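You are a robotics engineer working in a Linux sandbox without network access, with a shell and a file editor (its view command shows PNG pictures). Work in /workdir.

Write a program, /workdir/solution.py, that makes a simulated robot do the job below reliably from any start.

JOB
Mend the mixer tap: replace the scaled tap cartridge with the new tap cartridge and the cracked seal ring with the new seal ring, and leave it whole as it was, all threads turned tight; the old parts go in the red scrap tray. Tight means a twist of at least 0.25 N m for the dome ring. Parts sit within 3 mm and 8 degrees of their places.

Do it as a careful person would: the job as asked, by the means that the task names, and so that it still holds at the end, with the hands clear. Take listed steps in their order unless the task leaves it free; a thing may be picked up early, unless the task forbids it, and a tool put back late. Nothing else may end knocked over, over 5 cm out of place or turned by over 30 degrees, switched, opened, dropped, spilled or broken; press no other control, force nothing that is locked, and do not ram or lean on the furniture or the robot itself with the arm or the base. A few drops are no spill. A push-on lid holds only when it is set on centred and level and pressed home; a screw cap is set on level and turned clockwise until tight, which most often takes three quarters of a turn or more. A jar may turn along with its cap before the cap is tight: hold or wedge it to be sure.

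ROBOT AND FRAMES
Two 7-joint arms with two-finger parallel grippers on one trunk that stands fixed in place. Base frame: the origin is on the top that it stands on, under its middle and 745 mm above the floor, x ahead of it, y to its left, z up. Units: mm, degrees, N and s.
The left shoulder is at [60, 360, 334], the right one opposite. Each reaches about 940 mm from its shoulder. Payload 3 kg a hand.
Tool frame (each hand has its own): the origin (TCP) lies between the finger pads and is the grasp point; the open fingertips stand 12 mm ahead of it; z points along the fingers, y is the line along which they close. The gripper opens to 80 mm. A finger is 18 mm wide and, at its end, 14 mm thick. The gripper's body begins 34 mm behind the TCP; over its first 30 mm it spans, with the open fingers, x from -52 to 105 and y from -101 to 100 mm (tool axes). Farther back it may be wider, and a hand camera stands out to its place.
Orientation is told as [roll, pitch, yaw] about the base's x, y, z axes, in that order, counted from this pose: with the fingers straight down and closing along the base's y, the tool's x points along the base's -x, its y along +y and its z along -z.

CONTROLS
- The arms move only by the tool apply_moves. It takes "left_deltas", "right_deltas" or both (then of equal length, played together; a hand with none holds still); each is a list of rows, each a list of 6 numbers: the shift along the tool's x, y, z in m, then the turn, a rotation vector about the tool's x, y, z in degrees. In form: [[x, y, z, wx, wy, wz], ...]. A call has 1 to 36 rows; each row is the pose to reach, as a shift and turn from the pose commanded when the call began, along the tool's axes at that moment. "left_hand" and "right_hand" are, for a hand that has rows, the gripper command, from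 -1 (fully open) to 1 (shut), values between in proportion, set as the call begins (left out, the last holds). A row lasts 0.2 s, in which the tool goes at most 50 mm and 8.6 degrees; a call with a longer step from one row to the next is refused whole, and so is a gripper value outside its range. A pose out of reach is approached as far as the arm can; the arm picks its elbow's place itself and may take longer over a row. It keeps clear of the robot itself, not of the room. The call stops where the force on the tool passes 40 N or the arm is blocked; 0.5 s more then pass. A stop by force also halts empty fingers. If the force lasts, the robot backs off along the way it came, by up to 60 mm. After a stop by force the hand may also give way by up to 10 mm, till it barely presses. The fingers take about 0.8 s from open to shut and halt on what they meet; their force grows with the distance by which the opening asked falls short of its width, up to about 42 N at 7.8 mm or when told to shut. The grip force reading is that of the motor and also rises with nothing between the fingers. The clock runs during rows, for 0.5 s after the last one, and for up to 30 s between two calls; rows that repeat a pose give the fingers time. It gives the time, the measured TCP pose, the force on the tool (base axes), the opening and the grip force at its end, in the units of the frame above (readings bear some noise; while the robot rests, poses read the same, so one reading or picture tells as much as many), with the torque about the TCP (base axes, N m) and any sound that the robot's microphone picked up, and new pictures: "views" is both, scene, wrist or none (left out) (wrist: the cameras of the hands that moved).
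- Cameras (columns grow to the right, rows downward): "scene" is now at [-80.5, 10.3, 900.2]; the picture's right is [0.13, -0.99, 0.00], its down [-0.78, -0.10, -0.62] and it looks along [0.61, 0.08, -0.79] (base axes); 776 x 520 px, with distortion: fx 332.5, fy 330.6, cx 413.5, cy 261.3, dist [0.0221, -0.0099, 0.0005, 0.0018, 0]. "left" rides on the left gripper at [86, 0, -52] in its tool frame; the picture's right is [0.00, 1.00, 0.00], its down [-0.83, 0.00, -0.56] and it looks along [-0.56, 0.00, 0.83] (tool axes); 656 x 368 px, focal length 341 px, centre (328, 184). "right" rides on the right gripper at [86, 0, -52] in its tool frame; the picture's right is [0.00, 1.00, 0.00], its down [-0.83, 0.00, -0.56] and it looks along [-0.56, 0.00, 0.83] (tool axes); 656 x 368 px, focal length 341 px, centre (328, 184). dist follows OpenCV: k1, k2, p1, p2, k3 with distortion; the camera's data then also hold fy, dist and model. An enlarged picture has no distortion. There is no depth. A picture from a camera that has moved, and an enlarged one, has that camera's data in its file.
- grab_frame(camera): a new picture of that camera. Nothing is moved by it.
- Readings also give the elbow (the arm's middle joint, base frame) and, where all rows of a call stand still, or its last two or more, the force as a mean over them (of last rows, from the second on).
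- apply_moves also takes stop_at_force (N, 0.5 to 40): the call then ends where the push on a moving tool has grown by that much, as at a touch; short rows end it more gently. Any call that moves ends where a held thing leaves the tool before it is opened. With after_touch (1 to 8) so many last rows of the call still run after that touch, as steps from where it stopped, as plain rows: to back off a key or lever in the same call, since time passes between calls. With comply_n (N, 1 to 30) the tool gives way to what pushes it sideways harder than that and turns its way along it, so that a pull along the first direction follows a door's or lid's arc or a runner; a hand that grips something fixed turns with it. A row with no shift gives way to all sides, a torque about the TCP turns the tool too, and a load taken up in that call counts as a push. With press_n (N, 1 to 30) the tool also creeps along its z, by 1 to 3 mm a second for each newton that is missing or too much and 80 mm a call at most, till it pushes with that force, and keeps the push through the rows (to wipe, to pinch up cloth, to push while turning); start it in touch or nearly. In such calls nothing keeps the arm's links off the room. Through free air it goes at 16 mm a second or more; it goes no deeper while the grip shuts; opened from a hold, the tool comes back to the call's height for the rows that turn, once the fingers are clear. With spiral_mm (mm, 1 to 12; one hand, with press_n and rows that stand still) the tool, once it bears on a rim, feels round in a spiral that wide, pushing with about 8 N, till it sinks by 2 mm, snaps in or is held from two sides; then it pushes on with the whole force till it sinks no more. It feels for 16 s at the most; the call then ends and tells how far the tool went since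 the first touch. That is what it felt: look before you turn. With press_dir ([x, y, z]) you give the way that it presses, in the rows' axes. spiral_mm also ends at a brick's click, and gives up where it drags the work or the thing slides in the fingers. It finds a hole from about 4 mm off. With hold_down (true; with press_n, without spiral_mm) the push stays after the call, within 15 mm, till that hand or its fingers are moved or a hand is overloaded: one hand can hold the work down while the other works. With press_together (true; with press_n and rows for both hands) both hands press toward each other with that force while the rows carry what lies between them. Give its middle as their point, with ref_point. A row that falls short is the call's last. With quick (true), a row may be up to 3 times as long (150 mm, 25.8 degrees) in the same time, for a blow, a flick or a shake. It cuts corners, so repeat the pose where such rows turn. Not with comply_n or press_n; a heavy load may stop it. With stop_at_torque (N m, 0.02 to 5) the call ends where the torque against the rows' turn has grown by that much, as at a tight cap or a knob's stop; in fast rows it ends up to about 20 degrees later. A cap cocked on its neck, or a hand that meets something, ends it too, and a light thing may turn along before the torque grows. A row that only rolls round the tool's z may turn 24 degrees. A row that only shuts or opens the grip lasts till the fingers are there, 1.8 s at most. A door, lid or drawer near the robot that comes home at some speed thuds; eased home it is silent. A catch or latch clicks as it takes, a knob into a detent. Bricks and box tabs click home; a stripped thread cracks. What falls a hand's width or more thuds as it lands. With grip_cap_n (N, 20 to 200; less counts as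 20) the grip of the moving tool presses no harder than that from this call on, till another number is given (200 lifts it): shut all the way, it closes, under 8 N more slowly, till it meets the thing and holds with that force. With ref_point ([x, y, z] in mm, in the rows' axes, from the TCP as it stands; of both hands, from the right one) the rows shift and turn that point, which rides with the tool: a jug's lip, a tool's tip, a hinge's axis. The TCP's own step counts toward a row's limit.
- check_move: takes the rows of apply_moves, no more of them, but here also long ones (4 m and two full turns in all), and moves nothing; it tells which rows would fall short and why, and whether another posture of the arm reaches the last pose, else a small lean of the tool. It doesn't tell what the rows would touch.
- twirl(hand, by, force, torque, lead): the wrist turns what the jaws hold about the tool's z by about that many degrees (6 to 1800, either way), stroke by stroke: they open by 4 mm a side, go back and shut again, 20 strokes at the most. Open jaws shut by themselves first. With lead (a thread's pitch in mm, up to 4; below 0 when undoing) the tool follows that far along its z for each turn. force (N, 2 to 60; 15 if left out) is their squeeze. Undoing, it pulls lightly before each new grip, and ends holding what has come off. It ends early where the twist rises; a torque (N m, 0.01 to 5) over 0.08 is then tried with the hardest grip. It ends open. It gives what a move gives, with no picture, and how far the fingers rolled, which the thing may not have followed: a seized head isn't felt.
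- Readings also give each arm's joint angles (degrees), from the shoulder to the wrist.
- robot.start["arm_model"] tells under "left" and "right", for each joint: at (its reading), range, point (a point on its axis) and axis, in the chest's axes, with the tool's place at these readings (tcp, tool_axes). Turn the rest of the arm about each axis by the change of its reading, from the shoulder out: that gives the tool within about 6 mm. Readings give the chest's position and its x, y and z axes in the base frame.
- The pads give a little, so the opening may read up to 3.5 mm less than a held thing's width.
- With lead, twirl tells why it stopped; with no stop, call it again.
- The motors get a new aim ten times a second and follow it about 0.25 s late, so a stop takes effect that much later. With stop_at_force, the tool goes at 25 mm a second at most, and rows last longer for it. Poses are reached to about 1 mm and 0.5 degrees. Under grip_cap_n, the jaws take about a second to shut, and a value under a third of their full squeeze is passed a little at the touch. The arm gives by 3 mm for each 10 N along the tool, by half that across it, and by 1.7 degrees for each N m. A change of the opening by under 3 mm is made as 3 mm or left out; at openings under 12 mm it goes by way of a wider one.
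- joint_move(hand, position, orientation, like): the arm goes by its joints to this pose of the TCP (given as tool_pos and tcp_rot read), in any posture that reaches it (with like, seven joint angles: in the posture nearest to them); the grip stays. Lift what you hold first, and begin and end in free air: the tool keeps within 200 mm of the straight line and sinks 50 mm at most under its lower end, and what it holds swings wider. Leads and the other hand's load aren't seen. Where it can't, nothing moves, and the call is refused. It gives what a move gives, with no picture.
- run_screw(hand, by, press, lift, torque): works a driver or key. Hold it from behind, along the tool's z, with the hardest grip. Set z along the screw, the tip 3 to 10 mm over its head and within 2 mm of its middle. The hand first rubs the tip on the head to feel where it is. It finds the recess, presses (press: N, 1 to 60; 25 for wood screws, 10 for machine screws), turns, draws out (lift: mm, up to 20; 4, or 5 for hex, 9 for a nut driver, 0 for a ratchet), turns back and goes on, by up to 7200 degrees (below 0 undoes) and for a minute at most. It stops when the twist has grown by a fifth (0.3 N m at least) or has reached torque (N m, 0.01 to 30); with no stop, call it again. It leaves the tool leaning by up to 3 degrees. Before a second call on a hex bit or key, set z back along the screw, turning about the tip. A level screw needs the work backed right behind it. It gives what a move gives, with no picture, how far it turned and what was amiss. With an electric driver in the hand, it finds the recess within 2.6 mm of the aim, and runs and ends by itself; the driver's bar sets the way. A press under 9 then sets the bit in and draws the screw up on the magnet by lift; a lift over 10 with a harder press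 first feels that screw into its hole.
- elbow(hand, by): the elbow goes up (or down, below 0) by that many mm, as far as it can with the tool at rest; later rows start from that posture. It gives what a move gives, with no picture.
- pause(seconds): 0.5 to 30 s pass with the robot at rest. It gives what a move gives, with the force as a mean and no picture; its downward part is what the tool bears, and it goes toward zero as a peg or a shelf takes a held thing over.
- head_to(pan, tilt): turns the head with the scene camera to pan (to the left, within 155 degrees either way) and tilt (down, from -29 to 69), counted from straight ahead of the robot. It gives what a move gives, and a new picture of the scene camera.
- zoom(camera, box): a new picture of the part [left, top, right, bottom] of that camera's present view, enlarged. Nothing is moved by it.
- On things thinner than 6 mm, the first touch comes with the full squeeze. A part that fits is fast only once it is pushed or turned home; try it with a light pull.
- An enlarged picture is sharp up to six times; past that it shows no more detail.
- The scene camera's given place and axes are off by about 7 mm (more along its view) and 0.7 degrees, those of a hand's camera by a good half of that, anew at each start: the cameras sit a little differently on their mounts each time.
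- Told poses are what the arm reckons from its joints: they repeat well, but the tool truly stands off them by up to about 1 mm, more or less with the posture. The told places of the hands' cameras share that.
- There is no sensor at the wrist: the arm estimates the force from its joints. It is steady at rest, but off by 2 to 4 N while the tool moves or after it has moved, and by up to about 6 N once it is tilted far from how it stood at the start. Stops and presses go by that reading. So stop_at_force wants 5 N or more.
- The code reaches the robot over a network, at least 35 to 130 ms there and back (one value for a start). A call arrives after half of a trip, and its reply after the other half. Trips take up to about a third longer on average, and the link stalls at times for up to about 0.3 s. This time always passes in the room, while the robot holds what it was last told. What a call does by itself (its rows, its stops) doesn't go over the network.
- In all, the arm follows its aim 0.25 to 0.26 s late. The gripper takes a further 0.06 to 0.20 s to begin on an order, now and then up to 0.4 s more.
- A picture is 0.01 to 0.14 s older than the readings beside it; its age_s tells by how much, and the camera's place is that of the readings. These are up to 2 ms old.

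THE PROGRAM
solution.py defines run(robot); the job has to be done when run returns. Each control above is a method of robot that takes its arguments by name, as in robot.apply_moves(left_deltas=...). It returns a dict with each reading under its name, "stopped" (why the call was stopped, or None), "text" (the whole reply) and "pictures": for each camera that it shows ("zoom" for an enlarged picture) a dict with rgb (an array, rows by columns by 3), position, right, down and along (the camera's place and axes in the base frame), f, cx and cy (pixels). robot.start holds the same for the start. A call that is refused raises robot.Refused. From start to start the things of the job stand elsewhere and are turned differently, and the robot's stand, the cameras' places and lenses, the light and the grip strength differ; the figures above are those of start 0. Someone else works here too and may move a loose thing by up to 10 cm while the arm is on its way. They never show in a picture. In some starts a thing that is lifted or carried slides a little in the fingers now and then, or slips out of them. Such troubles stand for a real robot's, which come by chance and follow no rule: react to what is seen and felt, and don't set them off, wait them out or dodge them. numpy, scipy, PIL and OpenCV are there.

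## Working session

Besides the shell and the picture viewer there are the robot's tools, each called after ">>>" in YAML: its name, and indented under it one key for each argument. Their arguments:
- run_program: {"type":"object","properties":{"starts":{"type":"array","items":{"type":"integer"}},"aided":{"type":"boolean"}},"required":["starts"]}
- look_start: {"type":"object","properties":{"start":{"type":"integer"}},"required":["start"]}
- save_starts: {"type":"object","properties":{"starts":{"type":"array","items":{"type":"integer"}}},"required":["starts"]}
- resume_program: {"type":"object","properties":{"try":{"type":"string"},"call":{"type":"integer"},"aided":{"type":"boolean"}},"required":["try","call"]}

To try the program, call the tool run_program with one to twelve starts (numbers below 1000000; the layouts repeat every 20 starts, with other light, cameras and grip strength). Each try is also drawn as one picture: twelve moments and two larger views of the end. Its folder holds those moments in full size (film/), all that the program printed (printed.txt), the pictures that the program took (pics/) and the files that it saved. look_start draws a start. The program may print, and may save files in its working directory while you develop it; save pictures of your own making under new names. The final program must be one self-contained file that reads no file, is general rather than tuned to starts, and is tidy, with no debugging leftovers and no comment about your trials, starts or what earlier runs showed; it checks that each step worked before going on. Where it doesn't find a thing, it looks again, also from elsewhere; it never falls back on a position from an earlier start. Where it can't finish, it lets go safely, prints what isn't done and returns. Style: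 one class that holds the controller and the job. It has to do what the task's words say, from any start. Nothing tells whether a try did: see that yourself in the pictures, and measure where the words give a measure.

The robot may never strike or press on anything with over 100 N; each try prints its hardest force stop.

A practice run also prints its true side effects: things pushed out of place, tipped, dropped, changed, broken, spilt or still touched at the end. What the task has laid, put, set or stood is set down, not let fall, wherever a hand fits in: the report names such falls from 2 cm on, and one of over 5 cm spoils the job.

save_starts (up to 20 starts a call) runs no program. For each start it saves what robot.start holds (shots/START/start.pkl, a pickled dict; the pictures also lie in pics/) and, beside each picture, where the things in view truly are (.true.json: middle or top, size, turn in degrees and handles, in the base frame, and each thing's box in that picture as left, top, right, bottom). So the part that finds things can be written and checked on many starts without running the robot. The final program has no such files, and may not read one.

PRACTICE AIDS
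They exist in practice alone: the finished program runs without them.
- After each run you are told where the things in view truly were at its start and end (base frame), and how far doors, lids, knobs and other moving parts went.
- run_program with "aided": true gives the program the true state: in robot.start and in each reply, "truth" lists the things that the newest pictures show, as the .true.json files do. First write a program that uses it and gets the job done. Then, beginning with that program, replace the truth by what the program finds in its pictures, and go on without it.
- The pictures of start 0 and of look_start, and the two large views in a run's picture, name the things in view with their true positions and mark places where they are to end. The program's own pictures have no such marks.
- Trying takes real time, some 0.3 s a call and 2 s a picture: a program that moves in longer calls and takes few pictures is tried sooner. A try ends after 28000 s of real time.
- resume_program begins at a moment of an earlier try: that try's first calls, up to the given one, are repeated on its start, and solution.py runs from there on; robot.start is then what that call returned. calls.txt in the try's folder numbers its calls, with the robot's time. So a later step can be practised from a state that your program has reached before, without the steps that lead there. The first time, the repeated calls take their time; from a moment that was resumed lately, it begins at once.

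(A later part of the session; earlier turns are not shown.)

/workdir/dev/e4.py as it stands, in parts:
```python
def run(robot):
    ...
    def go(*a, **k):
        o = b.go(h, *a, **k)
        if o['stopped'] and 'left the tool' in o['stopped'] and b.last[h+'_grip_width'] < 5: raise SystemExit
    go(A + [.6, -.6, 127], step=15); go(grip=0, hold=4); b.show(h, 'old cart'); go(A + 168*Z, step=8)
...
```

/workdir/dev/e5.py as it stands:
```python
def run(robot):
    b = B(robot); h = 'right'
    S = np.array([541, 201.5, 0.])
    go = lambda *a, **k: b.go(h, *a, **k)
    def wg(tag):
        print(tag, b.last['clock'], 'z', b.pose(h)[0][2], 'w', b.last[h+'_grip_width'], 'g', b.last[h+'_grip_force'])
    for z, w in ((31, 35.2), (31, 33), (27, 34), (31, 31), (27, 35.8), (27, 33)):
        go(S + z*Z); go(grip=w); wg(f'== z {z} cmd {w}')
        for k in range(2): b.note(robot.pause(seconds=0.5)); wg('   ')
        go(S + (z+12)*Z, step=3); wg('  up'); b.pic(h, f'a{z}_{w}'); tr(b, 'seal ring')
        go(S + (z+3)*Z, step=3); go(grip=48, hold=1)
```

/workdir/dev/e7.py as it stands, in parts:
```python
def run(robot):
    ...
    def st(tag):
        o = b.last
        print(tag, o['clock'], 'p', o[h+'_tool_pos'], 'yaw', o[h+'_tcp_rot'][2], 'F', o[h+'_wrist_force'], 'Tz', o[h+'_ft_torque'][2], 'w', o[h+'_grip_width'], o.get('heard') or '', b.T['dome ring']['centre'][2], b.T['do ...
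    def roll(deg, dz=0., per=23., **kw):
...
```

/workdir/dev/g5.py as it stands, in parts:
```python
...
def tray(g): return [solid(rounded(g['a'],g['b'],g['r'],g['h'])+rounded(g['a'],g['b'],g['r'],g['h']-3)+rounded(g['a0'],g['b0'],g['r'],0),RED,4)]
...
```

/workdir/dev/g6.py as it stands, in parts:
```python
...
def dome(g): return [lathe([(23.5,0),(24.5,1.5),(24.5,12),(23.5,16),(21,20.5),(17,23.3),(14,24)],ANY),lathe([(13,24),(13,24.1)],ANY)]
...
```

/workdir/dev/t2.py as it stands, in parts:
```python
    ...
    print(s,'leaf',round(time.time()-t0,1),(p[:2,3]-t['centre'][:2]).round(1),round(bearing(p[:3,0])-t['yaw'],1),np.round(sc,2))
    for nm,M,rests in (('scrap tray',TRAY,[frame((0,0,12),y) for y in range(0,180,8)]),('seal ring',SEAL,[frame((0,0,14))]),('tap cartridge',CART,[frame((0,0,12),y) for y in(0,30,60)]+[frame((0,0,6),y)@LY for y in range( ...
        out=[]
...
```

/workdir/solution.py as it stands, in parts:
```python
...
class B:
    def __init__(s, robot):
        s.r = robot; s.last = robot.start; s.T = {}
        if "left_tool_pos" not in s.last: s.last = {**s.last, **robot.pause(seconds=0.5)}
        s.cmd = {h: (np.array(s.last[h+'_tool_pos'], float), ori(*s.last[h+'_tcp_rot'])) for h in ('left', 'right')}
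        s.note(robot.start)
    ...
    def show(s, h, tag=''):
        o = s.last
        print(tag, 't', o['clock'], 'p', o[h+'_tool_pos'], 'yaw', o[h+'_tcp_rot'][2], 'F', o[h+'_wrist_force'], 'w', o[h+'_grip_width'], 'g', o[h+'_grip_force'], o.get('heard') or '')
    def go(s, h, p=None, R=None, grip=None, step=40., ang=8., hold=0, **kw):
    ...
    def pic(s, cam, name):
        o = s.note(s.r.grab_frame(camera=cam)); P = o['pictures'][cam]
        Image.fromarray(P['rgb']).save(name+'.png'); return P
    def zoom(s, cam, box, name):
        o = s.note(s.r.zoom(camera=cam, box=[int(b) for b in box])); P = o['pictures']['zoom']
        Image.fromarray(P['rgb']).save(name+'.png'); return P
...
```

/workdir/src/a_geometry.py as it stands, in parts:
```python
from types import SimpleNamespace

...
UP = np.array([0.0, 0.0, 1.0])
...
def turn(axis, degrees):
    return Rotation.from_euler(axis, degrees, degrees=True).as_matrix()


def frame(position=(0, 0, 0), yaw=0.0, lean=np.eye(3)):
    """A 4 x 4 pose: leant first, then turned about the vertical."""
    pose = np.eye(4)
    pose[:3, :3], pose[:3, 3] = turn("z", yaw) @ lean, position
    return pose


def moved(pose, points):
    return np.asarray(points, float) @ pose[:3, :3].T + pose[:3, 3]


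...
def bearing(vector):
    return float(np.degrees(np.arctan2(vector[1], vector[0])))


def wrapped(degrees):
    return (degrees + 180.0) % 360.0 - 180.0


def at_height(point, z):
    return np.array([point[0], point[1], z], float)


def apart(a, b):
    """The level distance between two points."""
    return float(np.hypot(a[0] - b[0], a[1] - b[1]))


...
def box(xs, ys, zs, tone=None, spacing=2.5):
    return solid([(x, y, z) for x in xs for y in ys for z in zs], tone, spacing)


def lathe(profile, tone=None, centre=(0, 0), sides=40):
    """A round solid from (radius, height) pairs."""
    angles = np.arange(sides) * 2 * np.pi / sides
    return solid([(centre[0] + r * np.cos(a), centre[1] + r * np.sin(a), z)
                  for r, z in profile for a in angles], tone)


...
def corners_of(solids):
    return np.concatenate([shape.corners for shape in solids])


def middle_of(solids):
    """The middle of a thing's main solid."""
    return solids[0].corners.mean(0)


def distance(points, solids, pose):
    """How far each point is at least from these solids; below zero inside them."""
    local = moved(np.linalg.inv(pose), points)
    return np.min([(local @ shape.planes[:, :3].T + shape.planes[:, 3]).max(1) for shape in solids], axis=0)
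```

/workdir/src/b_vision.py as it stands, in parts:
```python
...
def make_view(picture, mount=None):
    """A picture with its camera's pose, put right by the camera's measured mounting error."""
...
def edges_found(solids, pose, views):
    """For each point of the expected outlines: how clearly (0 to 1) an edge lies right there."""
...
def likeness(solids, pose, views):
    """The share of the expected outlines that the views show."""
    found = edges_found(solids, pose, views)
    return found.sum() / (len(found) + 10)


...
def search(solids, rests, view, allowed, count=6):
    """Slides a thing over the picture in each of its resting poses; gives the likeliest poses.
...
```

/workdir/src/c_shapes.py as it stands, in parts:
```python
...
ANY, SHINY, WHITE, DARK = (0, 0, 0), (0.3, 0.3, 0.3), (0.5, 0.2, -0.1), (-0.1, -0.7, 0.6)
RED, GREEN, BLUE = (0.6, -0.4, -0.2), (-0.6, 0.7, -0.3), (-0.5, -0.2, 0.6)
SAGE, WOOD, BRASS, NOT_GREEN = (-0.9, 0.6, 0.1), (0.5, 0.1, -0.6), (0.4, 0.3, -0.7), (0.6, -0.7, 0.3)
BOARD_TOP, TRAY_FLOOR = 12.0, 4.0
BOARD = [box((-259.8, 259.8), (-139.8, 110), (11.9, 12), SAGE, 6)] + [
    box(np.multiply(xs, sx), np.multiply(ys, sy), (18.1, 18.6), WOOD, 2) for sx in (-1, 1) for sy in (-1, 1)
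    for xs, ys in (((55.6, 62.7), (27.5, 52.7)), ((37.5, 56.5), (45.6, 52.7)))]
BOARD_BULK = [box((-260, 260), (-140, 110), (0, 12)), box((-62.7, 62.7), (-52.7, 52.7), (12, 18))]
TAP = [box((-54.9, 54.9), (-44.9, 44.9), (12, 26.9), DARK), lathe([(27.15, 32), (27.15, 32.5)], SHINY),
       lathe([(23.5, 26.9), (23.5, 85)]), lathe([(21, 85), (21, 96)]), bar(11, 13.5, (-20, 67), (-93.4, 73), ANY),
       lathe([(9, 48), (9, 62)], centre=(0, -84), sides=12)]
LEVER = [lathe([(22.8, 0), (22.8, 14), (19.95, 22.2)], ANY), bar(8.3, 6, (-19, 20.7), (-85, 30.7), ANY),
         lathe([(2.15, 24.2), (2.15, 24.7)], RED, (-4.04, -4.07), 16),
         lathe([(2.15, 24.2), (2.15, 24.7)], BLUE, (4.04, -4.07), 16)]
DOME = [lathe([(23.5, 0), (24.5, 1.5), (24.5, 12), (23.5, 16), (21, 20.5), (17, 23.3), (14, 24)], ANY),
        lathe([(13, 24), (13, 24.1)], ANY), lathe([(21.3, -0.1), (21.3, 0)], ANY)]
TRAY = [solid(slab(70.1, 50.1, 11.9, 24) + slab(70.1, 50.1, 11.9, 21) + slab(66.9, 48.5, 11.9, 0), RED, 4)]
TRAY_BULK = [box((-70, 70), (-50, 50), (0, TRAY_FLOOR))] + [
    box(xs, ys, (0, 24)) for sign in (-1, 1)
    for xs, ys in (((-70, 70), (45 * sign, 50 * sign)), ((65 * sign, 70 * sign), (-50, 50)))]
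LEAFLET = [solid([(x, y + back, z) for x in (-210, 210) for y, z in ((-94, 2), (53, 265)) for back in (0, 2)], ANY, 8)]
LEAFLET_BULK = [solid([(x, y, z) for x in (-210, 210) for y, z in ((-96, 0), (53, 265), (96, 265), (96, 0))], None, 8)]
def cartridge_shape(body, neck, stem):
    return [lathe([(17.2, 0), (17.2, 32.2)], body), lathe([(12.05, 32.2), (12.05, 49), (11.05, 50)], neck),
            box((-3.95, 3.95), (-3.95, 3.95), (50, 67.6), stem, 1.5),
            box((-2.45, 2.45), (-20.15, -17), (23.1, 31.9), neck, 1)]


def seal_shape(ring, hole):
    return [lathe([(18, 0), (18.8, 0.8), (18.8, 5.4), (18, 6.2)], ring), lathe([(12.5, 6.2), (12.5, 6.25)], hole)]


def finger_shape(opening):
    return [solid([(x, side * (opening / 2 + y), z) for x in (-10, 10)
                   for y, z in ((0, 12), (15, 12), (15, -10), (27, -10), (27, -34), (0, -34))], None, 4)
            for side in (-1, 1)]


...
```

```bash
cd /workdir; python3 - <<'E'
s=open('src/a_geometry.py').read()
s=s[:s.index('def distance(points')]
s=s.replace('''def apart(a, b):''','''def raised(pose, rise):
    return frame(rise * UP) @ pose


def tilt(pose):
    """The angle between a pose's z and the vertical."""
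    return float(np.degrees(np.arccos(np.clip(pose[2, 2], -1, 1))))


def apart(a, b):''')
s+='''def placed(solids, pose):
    """The solids as they stand in the room: points on their edges, their faces and their bounds."""
    for shape in solids:
        points = moved(pose, np.vstack([shape.points, shape.corners]))
        yield SimpleNamespace(points=points, planes=shape.planes @ np.linalg.inv(pose),
                              low=points.min(0), high=points.max(0))


def gap(one, other):
    """How far two placed solids are apart at least; below zero where they overlap."""
    bounds = max((one.low - other.high).max(), (other.low - one.high).max())
    if bounds > 40:
        return bounds
    return min((a.points @ b.planes[:, :3].T + b.planes[:, 3]).max(1).min() for a, b in ((one, other), (other, one)))
'''
open('src/a_geometry.py','w').write(s)
s=open('src/c_shapes.py').read()
s=s.replace("BOARD_BULK = [box((-260, 260), (-140, 110), (0, 12)), box((-62.7, 62.7), (-52.7, 52.7), (12, 18))]",
"""BOARD_BULK = [box((-260, 260), (-140, 110), (0, BOARD_TOP), None, 10), lathe([(16.3, 12), (16.3, 20)], centre=(205, 50))] + [
    box((37.5 * sx, 62.7 * sx), (27.5 * sy, 52.7 * sy), (12, 18)) for sx in (-1, 1) for sy in (-1, 1)]
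TABLE = [box((-900, 900), (-900, 900), (-20, 0), None, 500)]""")
s=s.replace("lathe([(21, 85), (21, 96)]), bar","lathe([(21, 85), (21, 96)], BRASS),\n       bar").replace("ANY),\n       lathe([(9, 48)","ANY), lathe([(9, 48)")
s=s[:s.index('def finger_shape')]
s+='''def resting(solids, lean, yaws):
    """The poses in which a thing may rest on the level 0, leant like this."""
    lowest = (solids[0].corners @ lean.T)[:, 2].min()
    return [frame(-lowest * UP, yaw, lean) for yaw in yaws]


def make_thing(name, looks, bulk=None, leans=(), **facts):
    """leans pairs each lean about x in which the thing may rest with the yaws that are worth trying."""
    rests = [pose for lean, yaws in leans for pose in resting(looks, turn("x", lean), yaws)]
    return SimpleNamespace(name=name, looks=looks, bulk=bulk or looks, rests=rests, pose=None, **facts)


def grips(heights, width, headings, pitch=0):
    """Ways to hold a thing across its axis, the best first: the tool's pose in its frame, the width there."""
    return [SimpleNamespace(pose=tool_pose(0, 0, height, heading, 0, pitch), width=width, cost=150.0 * rank)
            for rank, height in enumerate(heights) for heading in headings]


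# ---------------------------------------------------------------- the arms

DOWN = np.diag([-1.0, 1.0, -1.0])
SHOULDERS = {"left": np.array([60.0, 360.0, 334.0]), "right": np.array([60.0, -360.0, 334.0])}
UPPER_ARM, FOREARM, WRIST_OFFSET, WRIST_BACK = 327.0, 393.0, 88.0, 207.0
PALM = [box((-32, 32), (-102, 102), (-100, -34), None, 8), box((-54, 0), (-18, 18), (-100, -34), None, 8),
        box((30, 108), (-25, 25), (-80, -34), None, 8), lathe([(60, -270), (60, -100)], sides=8)]
SLEEVE = [lathe([(70, -60), (70, FOREARM)], sides=8)]


@lru_cache(maxsize=None)
def finger_shape(opening):
    return [box((-10, 10), (side * opening / 2, side * (opening / 2 + thickness)), zs, None, 4)
            for side in (-1, 1) for thickness, zs in ((15, (-10, 12)), (27, (-34, -10)))]


def tool_pose(x, y, z, heading, roll=0.0, pitch=0.0):
    """Heading 0 has the fingers closing along y and the camera toward -x; pitch raises the camera."""
    return frame((x, y, z), heading, Rotation.from_rotvec([roll, pitch, 0], degrees=True).as_matrix() @ DOWN)


def middle_heading(hand, point):
    """The heading that has the wrist in the middle of its range."""
    return bearing(point - SHOULDERS[hand]) + (45 if hand == "right" else -45)


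def posture(hand, pose):
    """The six values of tool_pose, with the heading counted as the wrist has to turn."""
    attitude, middle = pose[:3, :3] @ DOWN, middle_heading(hand, pose[:3, 3])
    heading = middle + wrapped(2 * bearing(Rotation.from_matrix(attitude).as_quat()[:1:-1]) - middle)
    lean = Rotation.from_matrix(turn("z", -heading) @ attitude).as_rotvec(degrees=True)
    return np.r_[pose[:3, 3], heading, lean[:2]]


def between(hand, start, goal, step):
    """Tool poses from start to goal, no further apart than step and than the wrist may turn in a row."""
    here, there = posture(hand, start), posture(hand, goal)
    count = int(max(np.linalg.norm((there - here)[:3]) / step, np.linalg.norm((there - here)[3:]) / 7.5)) + 1
    return [tool_pose(*values) for values in np.linspace(here, there, count + 1)[1:]]


def row_to(start, goal):
    step = np.linalg.inv(start) @ goal
    return np.r_[step[:3, 3] / 1000, Rotation.from_matrix(step[:3, :3]).as_rotvec(degrees=True)].tolist()


def forearm_pose(hand, tool):
    """Where the forearm lies, from the wrist along its z to the elbow, with the elbow up."""
    wrist = moved(tool, -WRIST_BACK * UP)
    toward = SHOULDERS[hand] + 250 * UP - wrist
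    toward -= tool[:3, 2] * (toward @ tool[:3, 2])
    wrist += WRIST_OFFSET * toward / np.linalg.norm(toward)
    line = SHOULDERS[hand] - wrist
    span = np.linalg.norm(line)
    bend = np.arccos(np.clip((FOREARM ** 2 + span ** 2 - UPPER_ARM ** 2) / (2 * FOREARM * span), -1, 1))
    return frame(wrist, bearing(line), turn("y", np.degrees(np.arccos(line[2] / span) - bend)))
'''
open('src/c_shapes.py','w').write(s)
s=open('src/a_geometry.py').read()
s=s.replace("from types import","from functools import lru_cache\nfrom types import")
open('src/a_geometry.py','w').write(s)
E
cat > src/d_job.py <<'E'


# ---------------------------------------------------------------- the job

class TapMender:
    """Drives the arms and does the job. The right hand works; the left fetches what is out of its reach."""

    def __init__(self, robot):
        self.robot, self.reading = robot, dict(robot.start)
        self.hand, self.mounts = "left", {}
        self.held, self.in_hand, self.held_width = None, None, 0.0
        all_round, square = range(0, 360, 15), (90, 0, 180, 270)
        cartridge_leans = [(0, (0, 30, 60)), (-90, all_round)]
        self.table = make_thing("table", TABLE)
        self.table.pose = np.eye(4)
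        self.board = make_thing("board", BOARD + TAP, BOARD_BULK, [(0, range(0, 360, 4))])
        self.tap = make_thing("tap", TAP)
        self.tray = make_thing("scrap tray", TRAY, TRAY_BULK, [(0, range(0, 180, 8))])
        self.leaflet = make_thing("leaflet", LEAFLET, LEAFLET_BULK, [(0, range(0, 360, 4))])
        self.lever = make_thing("lever", LEVER, LEVER[:2], [(0, range(0, 360, 10))], seat=115.0,
                                grips=grips([14.5], 44.6, (90, 270, 60, 120, 240, 300)), side_grips=[])
        self.dome = make_thing("dome ring", DOME, DOME[:1], [(0, [0]), (180, [0])], seat=86.0,
                               grips=grips([14.5], 49.0, all_round), side_grips=[(12, 49.0, 68)])
        self.old_cartridge = make_thing("old cartridge", cartridge_shape(ANY, ANY, ANY), None, cartridge_leans,
                                        seat=64.0, grips=grips([63.5], 8.0, square), side_grips=[(16, 34.4, 90)])
        self.cartridge = make_thing("new cartridge", cartridge_shape(BLUE, WHITE, BRASS), None, cartridge_leans,
                                    seat=64.0, grips=grips([63.5], 8.0, square),
                                    side_grips=[(46, 24.1, 70), (16, 34.4, 90)])
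        self.old_seal = make_thing("old seal ring", seal_shape(ANY, ANY), None, [(0, [0])], seat=96.2,
                                   grips=grips([6.5, 10.5, 13.5], 37.0, all_round), side_grips=[(3, 37.0, 90)])
        self.seal = make_thing("new seal ring", seal_shape(GREEN, NOT_GREEN), None, [(0, [0])], seat=96.2,
                               grips=grips([10.5, 13.5], 37.0, all_round), side_grips=[(3, 37.0, 68)])
        self.things = [self.table, self.board, self.tap, self.tray, self.leaflet, self.lever, self.dome,
                       self.old_cartridge, self.cartridge, self.old_seal, self.seal]

    # ------------------------------------------------------------ driving the hand in use

    @staticmethod
    def require(condition, trouble):
        if not condition:
            raise RuntimeError(trouble)

    def read(self, name):
        return np.array(self.reading[f"{self.hand}_{name}"], float)

    def tool(self):
        attitude = Rotation.from_euler("xyz", self.read("tcp_rot"), degrees=True).as_matrix()
        return frame(self.read("tool_pos"), 0, attitude @ DOWN)

    def play(self, rows, **options):
        """Plays rows and keeps track of what the hand holds; tells whether the call was stopped."""
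        self.reading = {**self.reading, "heard": None,
                        **self.robot.apply_moves(**{f"{self.hand}_deltas": rows}, **options)}
        stopped, thing = self.reading["stopped"] or "", self.held
        if thing:
            thing.pose = self.tool() @ self.in_hand
            if "left the tool" in stopped or self.read("grip_width") < self.held_width - 4:
                self.held = None
                raise RuntimeError(f"the {thing.name} slipped out of the fingers")
        return bool(stopped)

    def move(self, goals, step=40.0, **options):
        """Leads the tool through these poses; tells whether it was stopped on the way."""
        start = self.tool()
        path = [pose for here, there in zip([start] + goals, goals) for pose in between(self.hand, here, there, step)]
        for first in range(0, len(path), 22):
            if self.play([row_to(start, pose) for pose in path[first:first + 22]], **options):
                return True
            start = path[min(first + 22, len(path)) - 1]
        return False

    def feel(self, goal, step=5.0, force=12):
        """Goes toward a pose until the tool meets something; gives the height by which it stays above it."""
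        self.move([goal], step, stop_at_force=force)
        return self.tool()[2, 3] - goal[2, 3]

    def settle(self, goal):
        """Takes out what the arm lacks of a pose in free air."""
        for _ in range(3):
            lack = np.abs(row_to(self.tool(), goal))
            if lack[:3].max() < 0.00022 and lack[3:].max() < 0.3:
                break
            self.move([goal], 5)

    def roll(self, degrees, rise=0.0, step=20.0, **options):
        """Turns the upright tool anticlockwise about its axis; tells whether it was stopped."""
        shares = np.linspace(0, 1, int(np.ceil(abs(degrees) / step)) + 1)[1:]
        return self.play([[0, 0, -rise * share / 1000, 0, 0, -degrees * share] for share in shares], **options)

    def set_opening(self, opening):
        self.play([[0.0] * 6], **{f"{self.hand}_hand": float(np.clip(1 - opening / 40, -1, 1))})

    def relax(self):
        """Gives way until the tool no longer presses on anything."""
        for _ in range(4):
            force = self.read("wrist_force")
            if np.linalg.norm(force) < 5:
                break
            self.move([frame(force / [7, 7, 3.3]) @ self.tool()], 3)

    def let_go(self, room=12.0):
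        self.relax()
        self.held = None
        self.set_opening(max(self.read("grip_width"), self.held_width) + room)

    # ------------------------------------------------------------ keeping clear

    def obstacles(self, without=None):
        return [shape for thing in self.things if thing.pose is not None and thing is not without
                for shape in placed(thing.bulk, thing.pose)]

    def arm_parts(self, tool, opening):
        return [*placed(finger_shape(round(opening)) + PALM, tool), *placed(SLEEVE, forearm_pose(self.hand, tool))]

    def load_parts(self, tool):
        return list(placed(self.held.bulk, tool @ self.in_hand)) if self.held else []

    def is_clear(self, tools, obstacles):
        opening = float(self.read("grip_width"))
        return all(gap(part, shape) > 10 for tool in tools
                   for part in self.arm_parts(tool, opening) + self.load_parts(tool) for shape in obstacles)

    def travel(self, goal):
        """Goes up, across and down to a pose, no higher than it takes to pass everything."""
        start, obstacles = self.tool(), self.obstacles(self.held)
        for height in range(100, 420, 10):
            over = [raised(pose, max(0, height - pose[2, 3])) for pose in (start, goal)]
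            if self.is_clear(over + between(self.hand, *over, 15), obstacles):
                corners = [pose for pose, last in zip(over + [goal], [start] + over) if not np.allclose(pose, last)]
                self.require(not self.move(corners, 25 if self.held else 40), "the arm was stopped on its way")
                self.require(np.linalg.norm(self.tool()[:3, 3] - goal[:3, 3]) < 8, "the arm fell short")
                return
        raise RuntimeError("there is no clear way for the hand")

    def in_range(self, tool):
        values = posture(self.hand, tool)
        return (abs(values[3] - middle_heading(self.hand, values[:3])) < 150
                and 340 < apart(values, SHOULDERS[self.hand]) < 802)

    def choose(self, options, thing, level, room):
        """The best of (cost, tool pose, opening, tag) options at which the hand and its load fit in.

        What rises above the level and is nearer than room adds to the cost.
        """
        obstacles, best, least = self.obstacles(thing), None, np.inf
        standing = np.array([shape.high[2] > level + 2 for shape in obstacles])
        for cost, tool, opening, tag in sorted(options, key=lambda option: option[0]):
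            if cost >= least or not self.in_range(tool):
                continue
            for rise in (0, 25, 60):
                arm, load = self.arm_parts(raised(tool, rise), opening), self.load_parts(raised(tool, rise))
                gaps = np.array([min(gap(part, shape) for part in (arm + load if high else arm))
                                 for shape, high in zip(obstacles, standing)])
                cost += np.sum(np.maximum(room - gaps[standing], 0) ** 2) if gaps.min() > 1 else np.inf
                if cost >= least:
                    break
            if cost < least and (tilt(tool) > 165 or self.reaches(tool)):
                best, least = (tool, tag), cost
        self.require(best, f"there is no room for the hand at the {thing.name}")
        return best

    def reaches(self, goal):
        path = between(self.hand, self.tool(), goal, 100)
        rows = [row_to(self.tool(), pose) for pose in path[::-3][::-1]]
        return "fall short" not in self.robot.check_move(**{f"{self.hand}_deltas": rows})["text"]

    def park(self):
        self.travel(tool_pose(560, 520 * np.sign(SHOULDERS[self.hand][1]), 400, 0))

    def use(self, hand):
        """Hands the work to this arm, with the other one out of the way."""
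        if hand != self.hand:
            self.park()
            self.hand = hand
        if hand not in self.mounts:
            self.calibrate()

    # ------------------------------------------------------------ looking

    def look(self):
        view = make_view(self.robot.grab_frame(camera=self.hand)["pictures"][self.hand], self.mounts.get(self.hand))
        view.fingers = [(finger_shape(round(float(self.read("grip_width")))), self.tool())]
        return view

    def look_round(self, point, headings):
        """Views from over a point, or as much higher as it takes, at headings from the wrist's middle."""
        middle, views = middle_heading(self.hand, point), []
        if not self.held and self.read("grip_width") < 60:
            self.require(not self.move([raised(self.tool(), max(0, 190 - self.tool()[2, 3]))]), "the hand is caught")
            self.set_opening(80)
        for heading in sorted(middle + np.array(headings), key=lambda h: abs(h - posture(self.hand, self.tool())[3])):
            goal, obstacles = tool_pose(*point, heading), self.obstacles(self.held)
            while not self.is_clear([goal], obstacles):
                goal = raised(goal, 10)
            self.travel(goal)
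            views.append(self.look())
        return views

    def screen(self, views, thing):
        """Tells the views what may hide the thing."""
        others = [(other.bulk, other.pose) for other in self.things[2:] if other is not thing and other.pose is not None]
        for view in views:
            view.screens = view.fingers + others

    def ground(self, point):
        """The height of the flat top on which something would come to lie at this point."""
        return max(shape.high[2] for thing in (self.table, self.board, self.tap, self.tray) if thing.pose is not None
                   for shape in placed(thing.bulk[:2] if thing is self.board else thing.bulk[:1], thing.pose)
                   if (shape.planes @ np.r_[point[:2], shape.high[2] - 1.5, 1]).max() < 0)

    def seeds(self, thing, view, centre, radius):
        """Poses in which the view may show the thing, each slid along its ray onto the ground there."""
        rests = [raised(pose, BOARD_TOP) for pose in thing.rests]
        for pose in search(thing.looks, rests, view, lambda p: np.linalg.norm(p[..., :2] - centre[:2], axis=-1) < radius):
            middle = moved(pose, middle_of(thing.looks))
            ray = middle - view.pose[:3, 3]
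            yield frame(ray / ray[2] * (self.ground(middle) - BOARD_TOP)) @ pose

    def spot(self, thing, views, centre, radius):
        """The pose of a thing in these views, or None where they don't show it."""
        def best(poses, slack, reaches):
            fits = [fit(thing.looks, pose, views, slack, reaches) for pose in poses]
            return max(((likeness(thing.looks, pose, views), pose) for pose in fits), key=lambda pair: pair[0],
                       default=(0.0, None))

        self.screen(views, thing)
        expected = [] if thing.pose is None else [thing.pose]
        score, pose = best(expected, [3, 3, 3, 2, 2, 4], (8, 5, 3, 2, 2))
        if score < 0.5:
            seeds = [seed for view in views for seed in self.seeds(thing, view, centre, radius)]
            if apart(centre, self.tap.pose[:3, 3]) < 40 and hasattr(thing, "seat"):
                seeds += [self.seat(thing, rise) for rise in (0, 5, 10, 16, 24, 32)]
            score, pose = best(expected + seeds, [5, 5, 4, 3, 3, 8], (12, 8, 5, 3, 2, 2))
        if pose is not None and thing is self.cartridge:
            turns = [fit(thing.looks, pose @ frame(yaw=yaw), views, [1, 1, 1, 1, 1, 8], (6, 3, 2))
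                     for yaw in range(0, 360, 15)]
            pose = max(turns, key=lambda turned: np.sum(edges_found(thing.looks, turned, views) - 0.4))
        if pose is not None and tilt(pose) < 5:
            score, pose = best([frame(pose[:3, 3], bearing(pose[:3, 0]))], [2, 2, 2, 0, 0, 3], (4, 3, 2, 2))
        return pose if score > 0.35 else None

    def refit_tap(self, views):
        self.screen(views, self.tap)
        pose = fit(TAP, self.tap.pose, views, [2, 2, 0, 0, 0, 1], (6, 4, 3, 2, 2))
        if likeness(TAP, pose, views) < 0.35:
            self.mounts.pop(self.hand)
            raise RuntimeError("the tap is not where it was")
        self.tap.pose = pose

    def inspect(self, thing):
        """Looks at a thing from close by and from several sides; tells whether it is there."""
        for _ in range(3):
            middle = moved(thing.pose, middle_of(thing.looks))
            at_tap = apart(middle, self.tap.pose[:3, 3]) < 30
            self.use("right" if apart(middle, SHOULDERS["right"]) < 798 else "left")
            height = max(100, moved(thing.pose, corners_of(thing.looks))[:, 2].max() + 55, 170 * (thing is self.tray))
            headings = (-100, 0, 100) if thing is self.cartridge and not at_tap else (-30, 60)
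            views = self.look_round(at_height(self.tap.pose[:3, 3] if at_tap else middle, height), headings)
            if at_tap:
                self.refit_tap(views)
            if thing is self.tap:
                return True
            thing.pose = self.spot(thing, views, middle, 160)
            if thing.pose is None:
                return False
            if np.linalg.norm(moved(thing.pose, middle_of(thing.looks)) - middle) < 25:
                return True
        return False

    def locate(self, thing):
        """Finds a thing, from higher up and from elsewhere if it isn't where it was."""
        for along in (0, 140, -120, None):
            if thing.pose is not None and self.inspect(thing):
                return
            self.require(along is not None, f"the {thing.name} is not to be seen")
            self.use("right")
            lookout = moved(self.tap.pose, (along, 0, 300))
            thing.pose = self.spot(thing, self.look_round(lookout, (-135, -45, 45, 135)), lookout, 450)

    def find_board(self):
        """Finds the board roughly with the head's camera; gives the view that showed it."""
        height, width = self.robot.start["pictures"]["scene"]["rgb"].shape[:2]
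        solids = [BOARD[0], TAP[0]]
        for pan in (None, 0, 35, -35):
            if pan is not None:
                self.robot.head_to(pan=pan, tilt=52)
            view = make_view(self.robot.zoom(camera="scene", box=[0, 0, width, height])["pictures"]["zoom"])
            seeds = search(solids, self.board.rests, view, lambda p: (np.abs(p[..., :2] - [500, 0]) < 400).all(-1))
            fits = [fit(solids, raised(pose, -pose[2, 3]), [view], [10, 10, 0, 0, 0, 4], (5, 3, 2)) for pose in seeds]
            scores = [likeness(solids, pose, [view]) for pose in fits]
            if max(scores, default=0) > 0.22:
                self.board.pose = self.tap.pose = fits[int(np.argmax(scores))]
                return view
        raise RuntimeError("the tap's board is not to be seen")

    def calibrate(self):
        """Measures the tap's place together with the mounting error of the hand's camera; gives the views."""
        views = []
        for height, reaches in ((300, (32, 24, 16, 10, 6, 4, 3)), (200, (12, 8, 5, 3, 2, 2))):
            views += self.look_round(moved(self.tap.pose, height * UP), (-135, -45, 45, 135))
            self.screen(views, self.tap)
            for view in views:
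                view.pose = view.told @ np.linalg.inv(views[0].told) @ views[0].pose
                view.screens.append(([lathe([(25, 60), (25, 140)], sides=12)], self.tap.pose))
            pose = fit(self.board.looks, self.tap.pose, views, [10, 10, 0, 0, 0, 3], reaches, [4, 4, 5, 0.5, 0.5, 0.5])
            self.require(likeness(self.board.looks, pose, views) > 0.3, "the hand's camera doesn't show the tap")
            self.board.pose = self.tap.pose = pose
        self.mounts[self.hand] = np.linalg.inv(views[0].told) @ views[0].pose
        return views

    # ------------------------------------------------------------ handling the parts

    def seat(self, thing, rise=0.0):
        return self.tap.pose @ frame((thing.seat + rise) * UP)

    def on_tap(self, thing):
        return apart(thing.pose[:3, 3], self.tap.pose[:3, 3]) < 20 and thing.pose[2, 3] > 55

    def is_seated(self, thing, rise=1.5):
        off = np.linalg.inv(self.seat(thing)) @ thing.pose
        askew = thing in (self.lever, self.cartridge) and abs(bearing(off[:3, 0])) > 6
        return np.hypot(*off[:2, 3]) < 2.2 and -2 < off[2, 3] < rise and tilt(off) < 5 and not askew

    def grip_options(self, thing):
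        ways = thing.grips
        if tilt(thing.pose) > 40:
            above = bearing(thing.pose[2, :2])
            ways = [SimpleNamespace(pose=tool_pose(0, 0, height, above, 0, pitch) @ frame(yaw=flip), width=width,
                                    cost=2000.0 * rank)
                    for rank, (height, width, pitch) in enumerate(thing.side_grips) for flip in (0, 180)[:pitch // 45]]
        for way in ways:
            tool = thing.pose @ way.pose
            cost = way.cost + abs(posture(self.hand, tool)[3] - middle_heading(self.hand, tool[:3, 3]) - 45) / 10
            if thing in (self.lever, self.cartridge) and tilt(thing.pose) <= 40:
                at_seat = self.seat(thing) @ way.pose
                cost += 50 * (1 + way.pose[1, 0]) + 5000 * (self.hand == "right" and not self.in_range(at_seat))
            yield cost, tool, way.width + 14, way

    def grip(self, thing, width):
        """Shuts the fingers on a thing, a rubber ring only lightly, and checks that they hold it."""
        self.set_opening(35.4 if thing in (self.seal, self.old_seal) else 0)
        self.held_width = float(self.read("grip_width"))
        self.require(abs(self.held_width - width) < 3, f"the fingers missed the {thing.name}")

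    def take(self, thing, heading=None):
        """Brings the fingers round a thing that was just seen and shuts them."""
        corners = moved(thing.pose, corners_of(thing.looks))
        options = list(self.grip_options(thing))
        if heading is not None:
            options = [(abs(posture(self.hand, option[1])[3] - heading), *option[1:]) for option in options]
        tool, way = self.choose(options, thing, corners[:, 2].min(), 15)
        self.set_opening(way.width + 14)
        self.travel(raised(tool, corners[:, 2].max() + 30 - tool[2, 3]))
        view = self.look()
        self.screen([view], thing)
        pose = fit(thing.looks, thing.pose, [view], [0.5, 0.5, 0, 0, 0, 0.5], (4, 3, 2))
        self.require(likeness(thing.looks, pose, [view]) > 0.3, f"the {thing.name} has moved")
        thing.pose = pose
        tool = pose @ way.pose
        self.require(self.feel(raised(tool, 3)) < 2.5, f"the fingers met something at the {thing.name}")
        self.settle(raised(tool, 2))
        if self.feel(tool, 1) > 0.8:
            self.relax()
        self.grip(thing, way.width)

    def pick_up(self, thing):
        if thing is self.dome and self.on_tap(thing) and thing.pose[2, 3] < self.seat(thing)[2, 3] + 6:
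            self.unscrew()
        else:
            self.take(thing)
        self.in_hand = np.linalg.inv(self.tool()) @ thing.pose
        self.in_hand[1, 3] = 0.0
        start = self.tool()
        stuck = self.move([raised(start, 14)], 2) or self.tool()[2, 3] < start[2, 3] + 10
        self.require(not stuck and self.read("wrist_force")[2] > -8, f"the {thing.name} doesn't come off")
        self.held = thing
        self.play([[0.0] * 6])

    def check_grip(self):
        """Looks how the held thing sits in the fingers."""
        thing, view, back = self.held, self.look(), np.linalg.inv(self.tool())
        view.pose, view.screens = back @ view.pose, [(view.fingers[0][0], np.eye(4))]
        pose = fit(thing.looks, self.in_hand, [view], [2, 0.2, 2, 0.5, 3, 1], (12, 8, 5, 3, 2, 2))
        self.grip_seen = pose, likeness(thing.looks, pose, [view])

    def put_down(self, places, room, yaws=range(0, 360, 15)):
        """Sets the held thing down at the best of these (cost, point) places, upright if the grip allows."""
        thing = self.held
        lean = posture(self.hand, np.linalg.inv(self.in_hand))[4:]
        steep = np.linalg.norm(lean)
        lean *= 0 if steep > 80 else 1 - 12 / steep if steep > 40 else 1
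        options = []
        for heading in yaws:
            tool = tool_pose(0, 0, 0, heading, *lean)
            lowest = moved(tool @ self.in_hand, thing.looks[0].corners)[:, 2].min()
            foot = at_height(moved(tool @ self.in_hand, middle_of(thing.looks)), lowest)
            for cost, point in places:
                goal = frame(point - foot) @ tool
                wanted = bearing(point - SHOULDERS[self.hand]) + 180 if 40 < steep <= 80 else self.heading_now()
                options.append((cost + abs(wrapped(heading - wanted)) / 5, goal, self.held_width + 12, None))
        level = max(point[2] for _, point in places)
        tool, _ = self.choose(options, thing, level, room)
        self.travel(raised(tool, 25))
        self.require(self.feel(raised(tool, 3)) < 6, f"the {thing.name} met something on its way down")
        self.feel(raised(tool, 0 if thing in (self.seal, self.old_seal) else -1.5), 1, 8)
        self.let_go()
        thing.pose = self.rest_pose(thing)

    def heading_now(self):
        return posture(self.hand, self.tool())[3]

    def rest_pose(self, thing):
        """The pose that a thing takes once it is let go."""
        if tilt(thing.pose) > 40:
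            return thing.pose
        return frame(thing.pose[:3, 3], bearing(thing.pose[:3, 0]))

    def put_aside(self):
        """Sets the held thing down on a free part of the board, in the right arm's reach."""
        here = self.held.pose[:3, 3]
        points = [moved(self.tap.pose, (x, y, BOARD_TOP)) for x in range(-220, 221, 20) for y in range(-95, 76, 20)]
        places = [(apart(point, here), point) for point in points if apart(point, SHOULDERS["right"]) < 760]
        self.put_down(places, 25)

    def fetch(self, thing):
        """Ends with the right hand holding the thing from its top."""
        for _ in range(4):
            self.locate(thing)
            self.pick_up(thing)
            if self.hand == "right" and self.in_hand[2, 2] < -0.9:
                return
            self.put_aside()
        raise RuntimeError(f"the {thing.name} won't stand upright")

    def lower(self, seat, entry, end=-2.0):
        """Leads the held part down to its seat, which it first meets entry above it; gives what it lacks."""
        thing = self.held
        self.travel(raised(seat @ np.linalg.inv(self.in_hand), 140 - seat[2, 3] - 25 * (thing is self.cartridge)))
        self.check_grip()
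        tool = seat @ np.linalg.inv(self.in_hand)
        self.require(self.feel(raised(tool, entry + 4)) < 2.5, f"the {thing.name} met something over the tap")
        self.settle(raised(tool, entry + 2))
        return self.feel(raised(tool, end), 2) + end

    def facing(self, point, heading):
        """The upright pose at a point that a held round part has when the tool is at this heading."""
        return frame(point, heading - posture(self.hand, np.linalg.inv(self.in_hand))[3])

    def regrip(self, heading):
        """Takes the dome ring anew, at the same height and this heading."""
        height = self.tool()[2, 3]
        self.let_go()
        self.roll(heading - self.heading_now())
        self.settle(tool_pose(*self.tap.pose[:2, 3], height, heading))
        self.grip(self.dome, 49.0)

    def unscrew(self):
        """Turns the dome ring until a light pull finds it free, and ends holding it."""
        first = middle_heading(self.hand, self.tap.pose[:3, 3]) - 120
        self.take(self.dome, first)
        for _ in range(10):
            self.require(not self.roll(240, 1.0), "the dome ring doesn't turn")
            start = self.tool()
            self.move([raised(start, 4)], 1.5)
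            if self.tool()[2, 3] > start[2, 3] + 2.5 and self.read("wrist_force")[2] > -5:
                self.dome.pose = frame(self.tool()[:3, 3] - 14.5 * UP)
                return
            self.roll(0.1, -4)
            self.regrip(first)
        raise RuntimeError("the dome ring doesn't come off its thread")

    def tighten(self):
        """Turns the dome ring down until it bears a twist well above what counts as tight."""
        first = middle_heading(self.hand, self.tap.pose[:3, 3]) + 120
        self.take(self.dome, first)
        for _ in range(10):
            slack = self.read("ft_torque")[2]
            if self.roll(-240, -1.2, 15, stop_at_torque=0.55):
                twists = []
                for _ in range(3):
                    self.roll(-3, step=1)
                    twists.append(self.read("ft_torque")[2])
                if min(max(twists), max(twists) - slack) > 0.45:
                    self.roll(1)
                    self.let_go()
                    return
            self.regrip(first)
        raise RuntimeError("the dome ring doesn't get tight")

    # ------------------------------------------------------------ the steps

    def survey(self):
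        if self.hand == "left":
            self.park()
        self.hand = "right"
        scene = self.find_board()
        views = self.calibrate()
        for part in (self.lever, self.dome, self.old_cartridge, self.old_seal):
            part.pose = self.seat(part)
        scene.fingers = []
        fit(self.board.looks, self.board.pose, [scene], np.zeros(6), (10, 6, 4, 3, 2), [4, 4, 6, 0.5, 0.5, 0.5])
        for thing in (self.leaflet, self.tray, self.cartridge, self.seal):
            thing.pose = self.spot(thing, [scene] + views[:4], self.tap.pose[:3, 3], 450)
        for thing in (self.tray, self.cartridge, self.seal):
            if thing.pose is None:
                self.locate(thing)

    def take_off(self, thing):
        """Takes the lever or the dome ring off the tap and sets it aside."""
        self.locate(thing)
        if self.on_tap(thing):
            self.pick_up(thing)
            self.put_aside()
            self.locate(thing)
        self.require(not self.on_tap(thing), f"the {thing.name} is still on the tap")

    def in_tray(self, thing):
        x, y, z = moved(np.linalg.inv(self.tray.pose) @ thing.pose, middle_of(thing.looks))
        return abs(x) < 58 and abs(y) < 38 and z < 30

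    def scrap(self, thing):
        self.locate(self.tray)
        self.locate(thing)
        if not self.in_tray(thing):
            ring = self.old_seal
            riding = thing is self.old_cartridge and apart(ring.pose[:3, 3], thing.pose[:3, 3]) < 5
            self.pick_up(thing)
            if riding:
                ring.pose = None
            ends = [moved(self.tray.pose, (x, 0, TRAY_FLOOR)) for x in (-33, 33, -26, 26)]
            self.put_down([(0.0, point) for point in ends], 15, bearing(self.tray.pose[:3, 0]) + np.arange(0, 360, 15))
            if riding:
                ring.pose = thing.pose @ frame(32.2 * UP)
            self.locate(thing)
        self.require(self.in_tray(thing), f"the {thing.name} isn't in the tray")

    def fit_cartridge(self):
        thing = self.cartridge
        self.locate(self.tap)
        self.fetch(thing)
        lack = self.lower(self.seat(thing), 32)
        self.require(lack < 2, "the new cartridge doesn't go in")
        self.let_go()
        self.locate(thing)
        self.require(self.is_seated(thing), "the new cartridge isn't seated")

    def fit_seal(self):
        thing, heading = self.seal, bearing(self.tap.pose[:3, 0]) + 90
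        self.fetch(thing)
        neck = moved(self.cartridge.pose, 32.2 * UP)
        lack = self.lower(self.facing(neck, heading), 18, 3.5)
        self.require(lack < 16, "the new seal ring doesn't go on")
        self.let_go()
        self.move([tool_pose(*neck[:2], neck[2] + 36, heading)], 10)
        self.set_opening(28)
        self.settle(tool_pose(*neck[:2], neck[2] + 34, heading))
        self.feel(tool_pose(*neck[:2], neck[2] + 16, heading), 2, 15)
        thing.pose = frame(neck)
        self.locate(thing)
        self.require(self.is_seated(thing), "the new seal ring isn't seated")

    def fit_dome(self):
        thing = self.dome
        self.fetch(thing)
        heading = middle_heading(self.hand, self.tap.pose[:3, 3]) + 120
        lack = self.lower(self.facing(self.seat(thing)[:3, 3], heading), 10, 0)
        self.require(lack < 6.5, "the dome ring doesn't go on")
        self.let_go()
        self.tighten()
        thing.pose = self.seat(thing)
        self.locate(thing)
        self.require(self.is_seated(thing), "the dome ring isn't seated")

    def fit_lever(self):
        thing = self.lever
        self.locate(self.cartridge)
        self.fetch(thing)
        seat = frame(at_height(moved(self.cartridge.pose, 60 * UP), thing.seat), bearing(self.cartridge.pose[:3, 0]))
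        lack = self.lower(seat, 15)
        home = seat @ np.linalg.inv(self.in_hand)
        if lack > 4:
            lack = self.feel(raised(home, -6), 1, 25) - 6
        self.require(lack < 4, "the lever doesn't go on its stem")
        self.feel(raised(self.tool(), -15), 0.7, 34)
        self.let_go()
        self.locate(thing)
        self.require(self.is_seated(thing, 1.0), "the lever isn't home")

    def recover(self):
        """Frees the hand after a trouble: what it holds is set aside, and it rises clear."""
        try:
            if self.held:
                self.put_aside()
        except (RuntimeError, self.robot.Refused) as trouble:
            print(f"Trouble: {trouble}")
        if not self.held:
            self.let_go()
            self.move([raised(self.tool(), max(0, 190 - self.tool()[2, 3]))], 10)

    def run(self):
        steps = [("finding the tap and the parts", self.survey),
                 ("taking the lever off", lambda: self.take_off(self.lever)),
                 ("unscrewing the dome ring", lambda: self.take_off(self.dome)),
                 ("putting the old cartridge in the tray", lambda: self.scrap(self.old_cartridge)),
                 ("putting the old seal ring in the tray", lambda: self.scrap(self.old_seal)),
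                 ("fitting the new cartridge", self.fit_cartridge),
                 ("fitting the new seal ring", self.fit_seal),
                 ("screwing the dome ring tight", self.fit_dome),
                 ("pressing the lever home", self.fit_lever)]
        tries = 0
        while steps and tries < 3:
            words, step = steps[0]
            try:
                step()
                steps, tries = steps[1:], 0
            except (RuntimeError, self.robot.Refused) as trouble:
                print(f"Trouble in {words}: {trouble}")
                tries += 1
                self.recover()
        self.park()
        print("Not done: " + "; ".join(words for words, _ in steps) if steps else "The tap is mended.")


def run(robot):
    TapMender(robot).run()
E
cat > dev/wrap.py <<'E'


# ================================================================ DEV LOGGING (never part of the final program)
import pickle, time, traceback, sys
_LOG = open('dev.txt', 'w'); _EV = []; _T = {}; _PIC = [0]
_NAMES = {'lever': 'tap lever', 'dome ring': 'dome ring', 'old cartridge': 'scaled tap cartridge', 'new cartridge': 'tap cartridge',
          'old seal ring': 'cracked seal ring', 'new seal ring': 'seal ring', 'scrap tray': 'scrap tray', 'tap': 'tap body', 'leaflet': 'mixer tap leaflet', 'board': 'mixer tap board'}
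_MID = {'lever': (0, -32.6, 16), 'dome ring': (0, 0, 12), 'old cartridge': (0, -1.5, 34), 'new cartridge': (0, -1.5, 34), 'old seal ring': (0, 0, 3), 'new seal ring': (0, 0, 3),
        'scrap tray': (0, 0, 12.5), 'tap': (0, -26.7, 54), 'leaflet': (0, 0, 133), 'board': (0, -15, 11)}
def _log(*a): print(*a, file=_LOG, flush=True)
def _r(x, n=1): return np.round(np.asarray(x, float), n).tolist()
def _cmp(thing, pose):
    if pose is None: return 'None'
    t = _T.get(_NAMES.get(thing.name)); s = f"p {_r(pose[:3, 3])} yaw {bearing(pose[:3, 0]):.1f} tilt {tilt(pose):.1f}"
    if t and 'centre' in t: s += f" | err {_r(moved(pose, _MID[thing.name]) - t['centre'])} true yaw {t['yaw']} tilt {t['tilt']}"
    return s
class _Spy:
    def __init__(s, robot): s._r = robot; s.start = robot.start; s.Refused = robot.Refused; s.n = 0; s._note(robot.start)
    def _note(s, o):
        for t in o.get('truth') or []: _T[t['name']] = t
    def __getattr__(s, name):
        def f(**k):
            o = getattr(s._r, name)(**k); s.n += 1; s._note(o)
            if name == 'apply_moves':
                h = 'left' if 'left_deltas' in k else 'right'; rows = k[h + '_deltas']
                _log(f"    {s.n} t{o['clock']} {h[0]} n{len(rows)} d{_r(np.array(rows[-1]) * [1000, 1000, 1000, 1, 1, 1])}", {a: b for a, b in k.items() if 'deltas' not in a} or '',
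                     '->', o[h + '_tool_pos'], o[h + '_tcp_rot'], 'F', o[h + '_wrist_force'], 'T', o[h + '_ft_torque'][2], 'w', o[h + '_grip_width'], 'g', o[h + '_grip_force'],
                     'HEARD ' + str(o['heard']) if o.get('heard') else '', 'STOP ' + o['stopped'][:110] if o['stopped'] else '')
            elif name in ('grab_frame', 'zoom'): _PIC[0] = s.n; _log(f"    {s.n} picture")
            elif name == 'check_move': _log(f"    {s.n} check", o['text'][:100])
            return o
        return f
def _wrap(name, after=None):
    inner = getattr(TapMender, name)
    def f(self, *a, **k):
        t0 = time.process_time()
        if after is None: _log(f"# {name}", *[x.name for x in a if hasattr(x, 'name')])
        try: out = inner(self, *a, **k)
        except RuntimeError as e: _log(f"  !! {name}: {e}"); raise
        if after: _log(f"  {name} [{time.process_time() - t0:.1f}s]", after(self, out, *a))
        return out
    setattr(TapMender, name, f)
def _keep(self, kind, thing, views, pose):
    _EV.append(dict(kind=kind, name=thing.name, pose=pose, views=[dict(n=v.n, pose=v.pose.copy(), tool=v.tool, w=v.w) for v in views if hasattr(v, 'n')],
                    world={t.name: t.pose for t in self.things}, truth=dict(_T), hand=self.hand))
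_look = TapMender.look
def _l(self):
    v = _look(self); v.n = _PIC[0]; v.tool = self.tool(); v.w = float(self.read('grip_width')); self._view = v; return v
TapMender.look = _l
def _spot(self, pose, thing, views, *a):
    _keep(self, 'spot', thing, views, pose)
    return f"{thing.name}: {_cmp(thing, pose)} like {[round(likeness(thing.looks, pose, [v]), 2) for v in views] if pose is not None else ''}"
def _grip(self, *a):
    p, sc = self.grip_seen; _keep(self, 'grip', self.held, [self._view], self.in_hand)
    return f"{self.held.name}: in hand {_r(self.in_hand[:3, 3])} seen-diff {_r(p[:3, 3] - self.in_hand[:3, 3])} rot {_r(Rotation.from_matrix(p[:3, :3] @ self.in_hand[:3, :3].T).as_rotvec(degrees=True))} like {sc:.2f} {_cmp(self.held, self.tool() @ self.in_hand)}"
_wrap('spot', _spot); _wrap('check_grip', _grip)
_wrap('refit_tap', lambda s, o, v: f"{_cmp(s.tap, s.tap.pose)} like {likeness(TAP, s.tap.pose, v):.2f}")
_wrap('calibrate', lambda s, o: f"{_cmp(s.tap, s.tap.pose)} like {likeness(s.board.looks, s.tap.pose, o):.2f} mount {_r(s.mounts[s.hand][:3, 3])}")
_wrap('choose', lambda s, o, *a: _r(posture(s.hand, o[0])))
_wrap('lower', lambda s, o, *a: f"lack {o:.1f}")
_wrap('take', lambda s, o, t, *a: f"{t.name} {_cmp(t, t.pose)} like {likeness(t.looks, t.pose, [s._view]):.2f}")
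for _n in ('survey', 'take_off', 'scrap', 'fit_cartridge', 'fit_seal', 'fit_dome', 'fit_lever', 'recover', 'put_down', 'pick_up', 'tighten'): _wrap(_n)
def run(robot):
    try: TapMender(_Spy(robot)).run()
    except Exception: _log(traceback.format_exc()); print(traceback.format_exc()[-600:])
    pickle.dump(_EV, open('events.pkl', 'wb'))
E
cat > mk.sh <<'E'
#!/bin/bash
cd /workdir
if [ "$1" = final ]; then cat src/*.py > solution.py; else cat src/*.py dev/wrap.py "$@" > solution.py; fi
python3 -c "
import ast;ast.parse(open('solution.py').read())
exec(open('solution.py').read().replace(\"open('dev.txt', 'w')\",'None'))"
E
chmod +x mk.sh; ./mk.sh; python3 -m pyflakes solution.py 2>&1 | head; grep -o '"name": "[a-z ]*"' -rh runs/015_start2 | sort | uniq -c; grep -h -o "[a-z ]* middle" runs/015_start2/*.txt | sort | uniq; grep -h "tr(b" dev/e5.py | head
```

```text
python3.13: No module named pyflakes
        go(S + (z+12)*Z, step=3); wg('  up'); b.pic(h, f'a{z}_{w}'); tr(b, 'seal ring')
```

```bash
cd /workdir; grep -rhoE "(scaled|cracked) [a-z ]+" runs/*/printed.txt dev/*.py | sort | uniq -c
```

```text
      6 cracked seal ring
     14 cracked seal ring 
      8 scaled tap cartridge
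      8 scaled tap cartridge 
```

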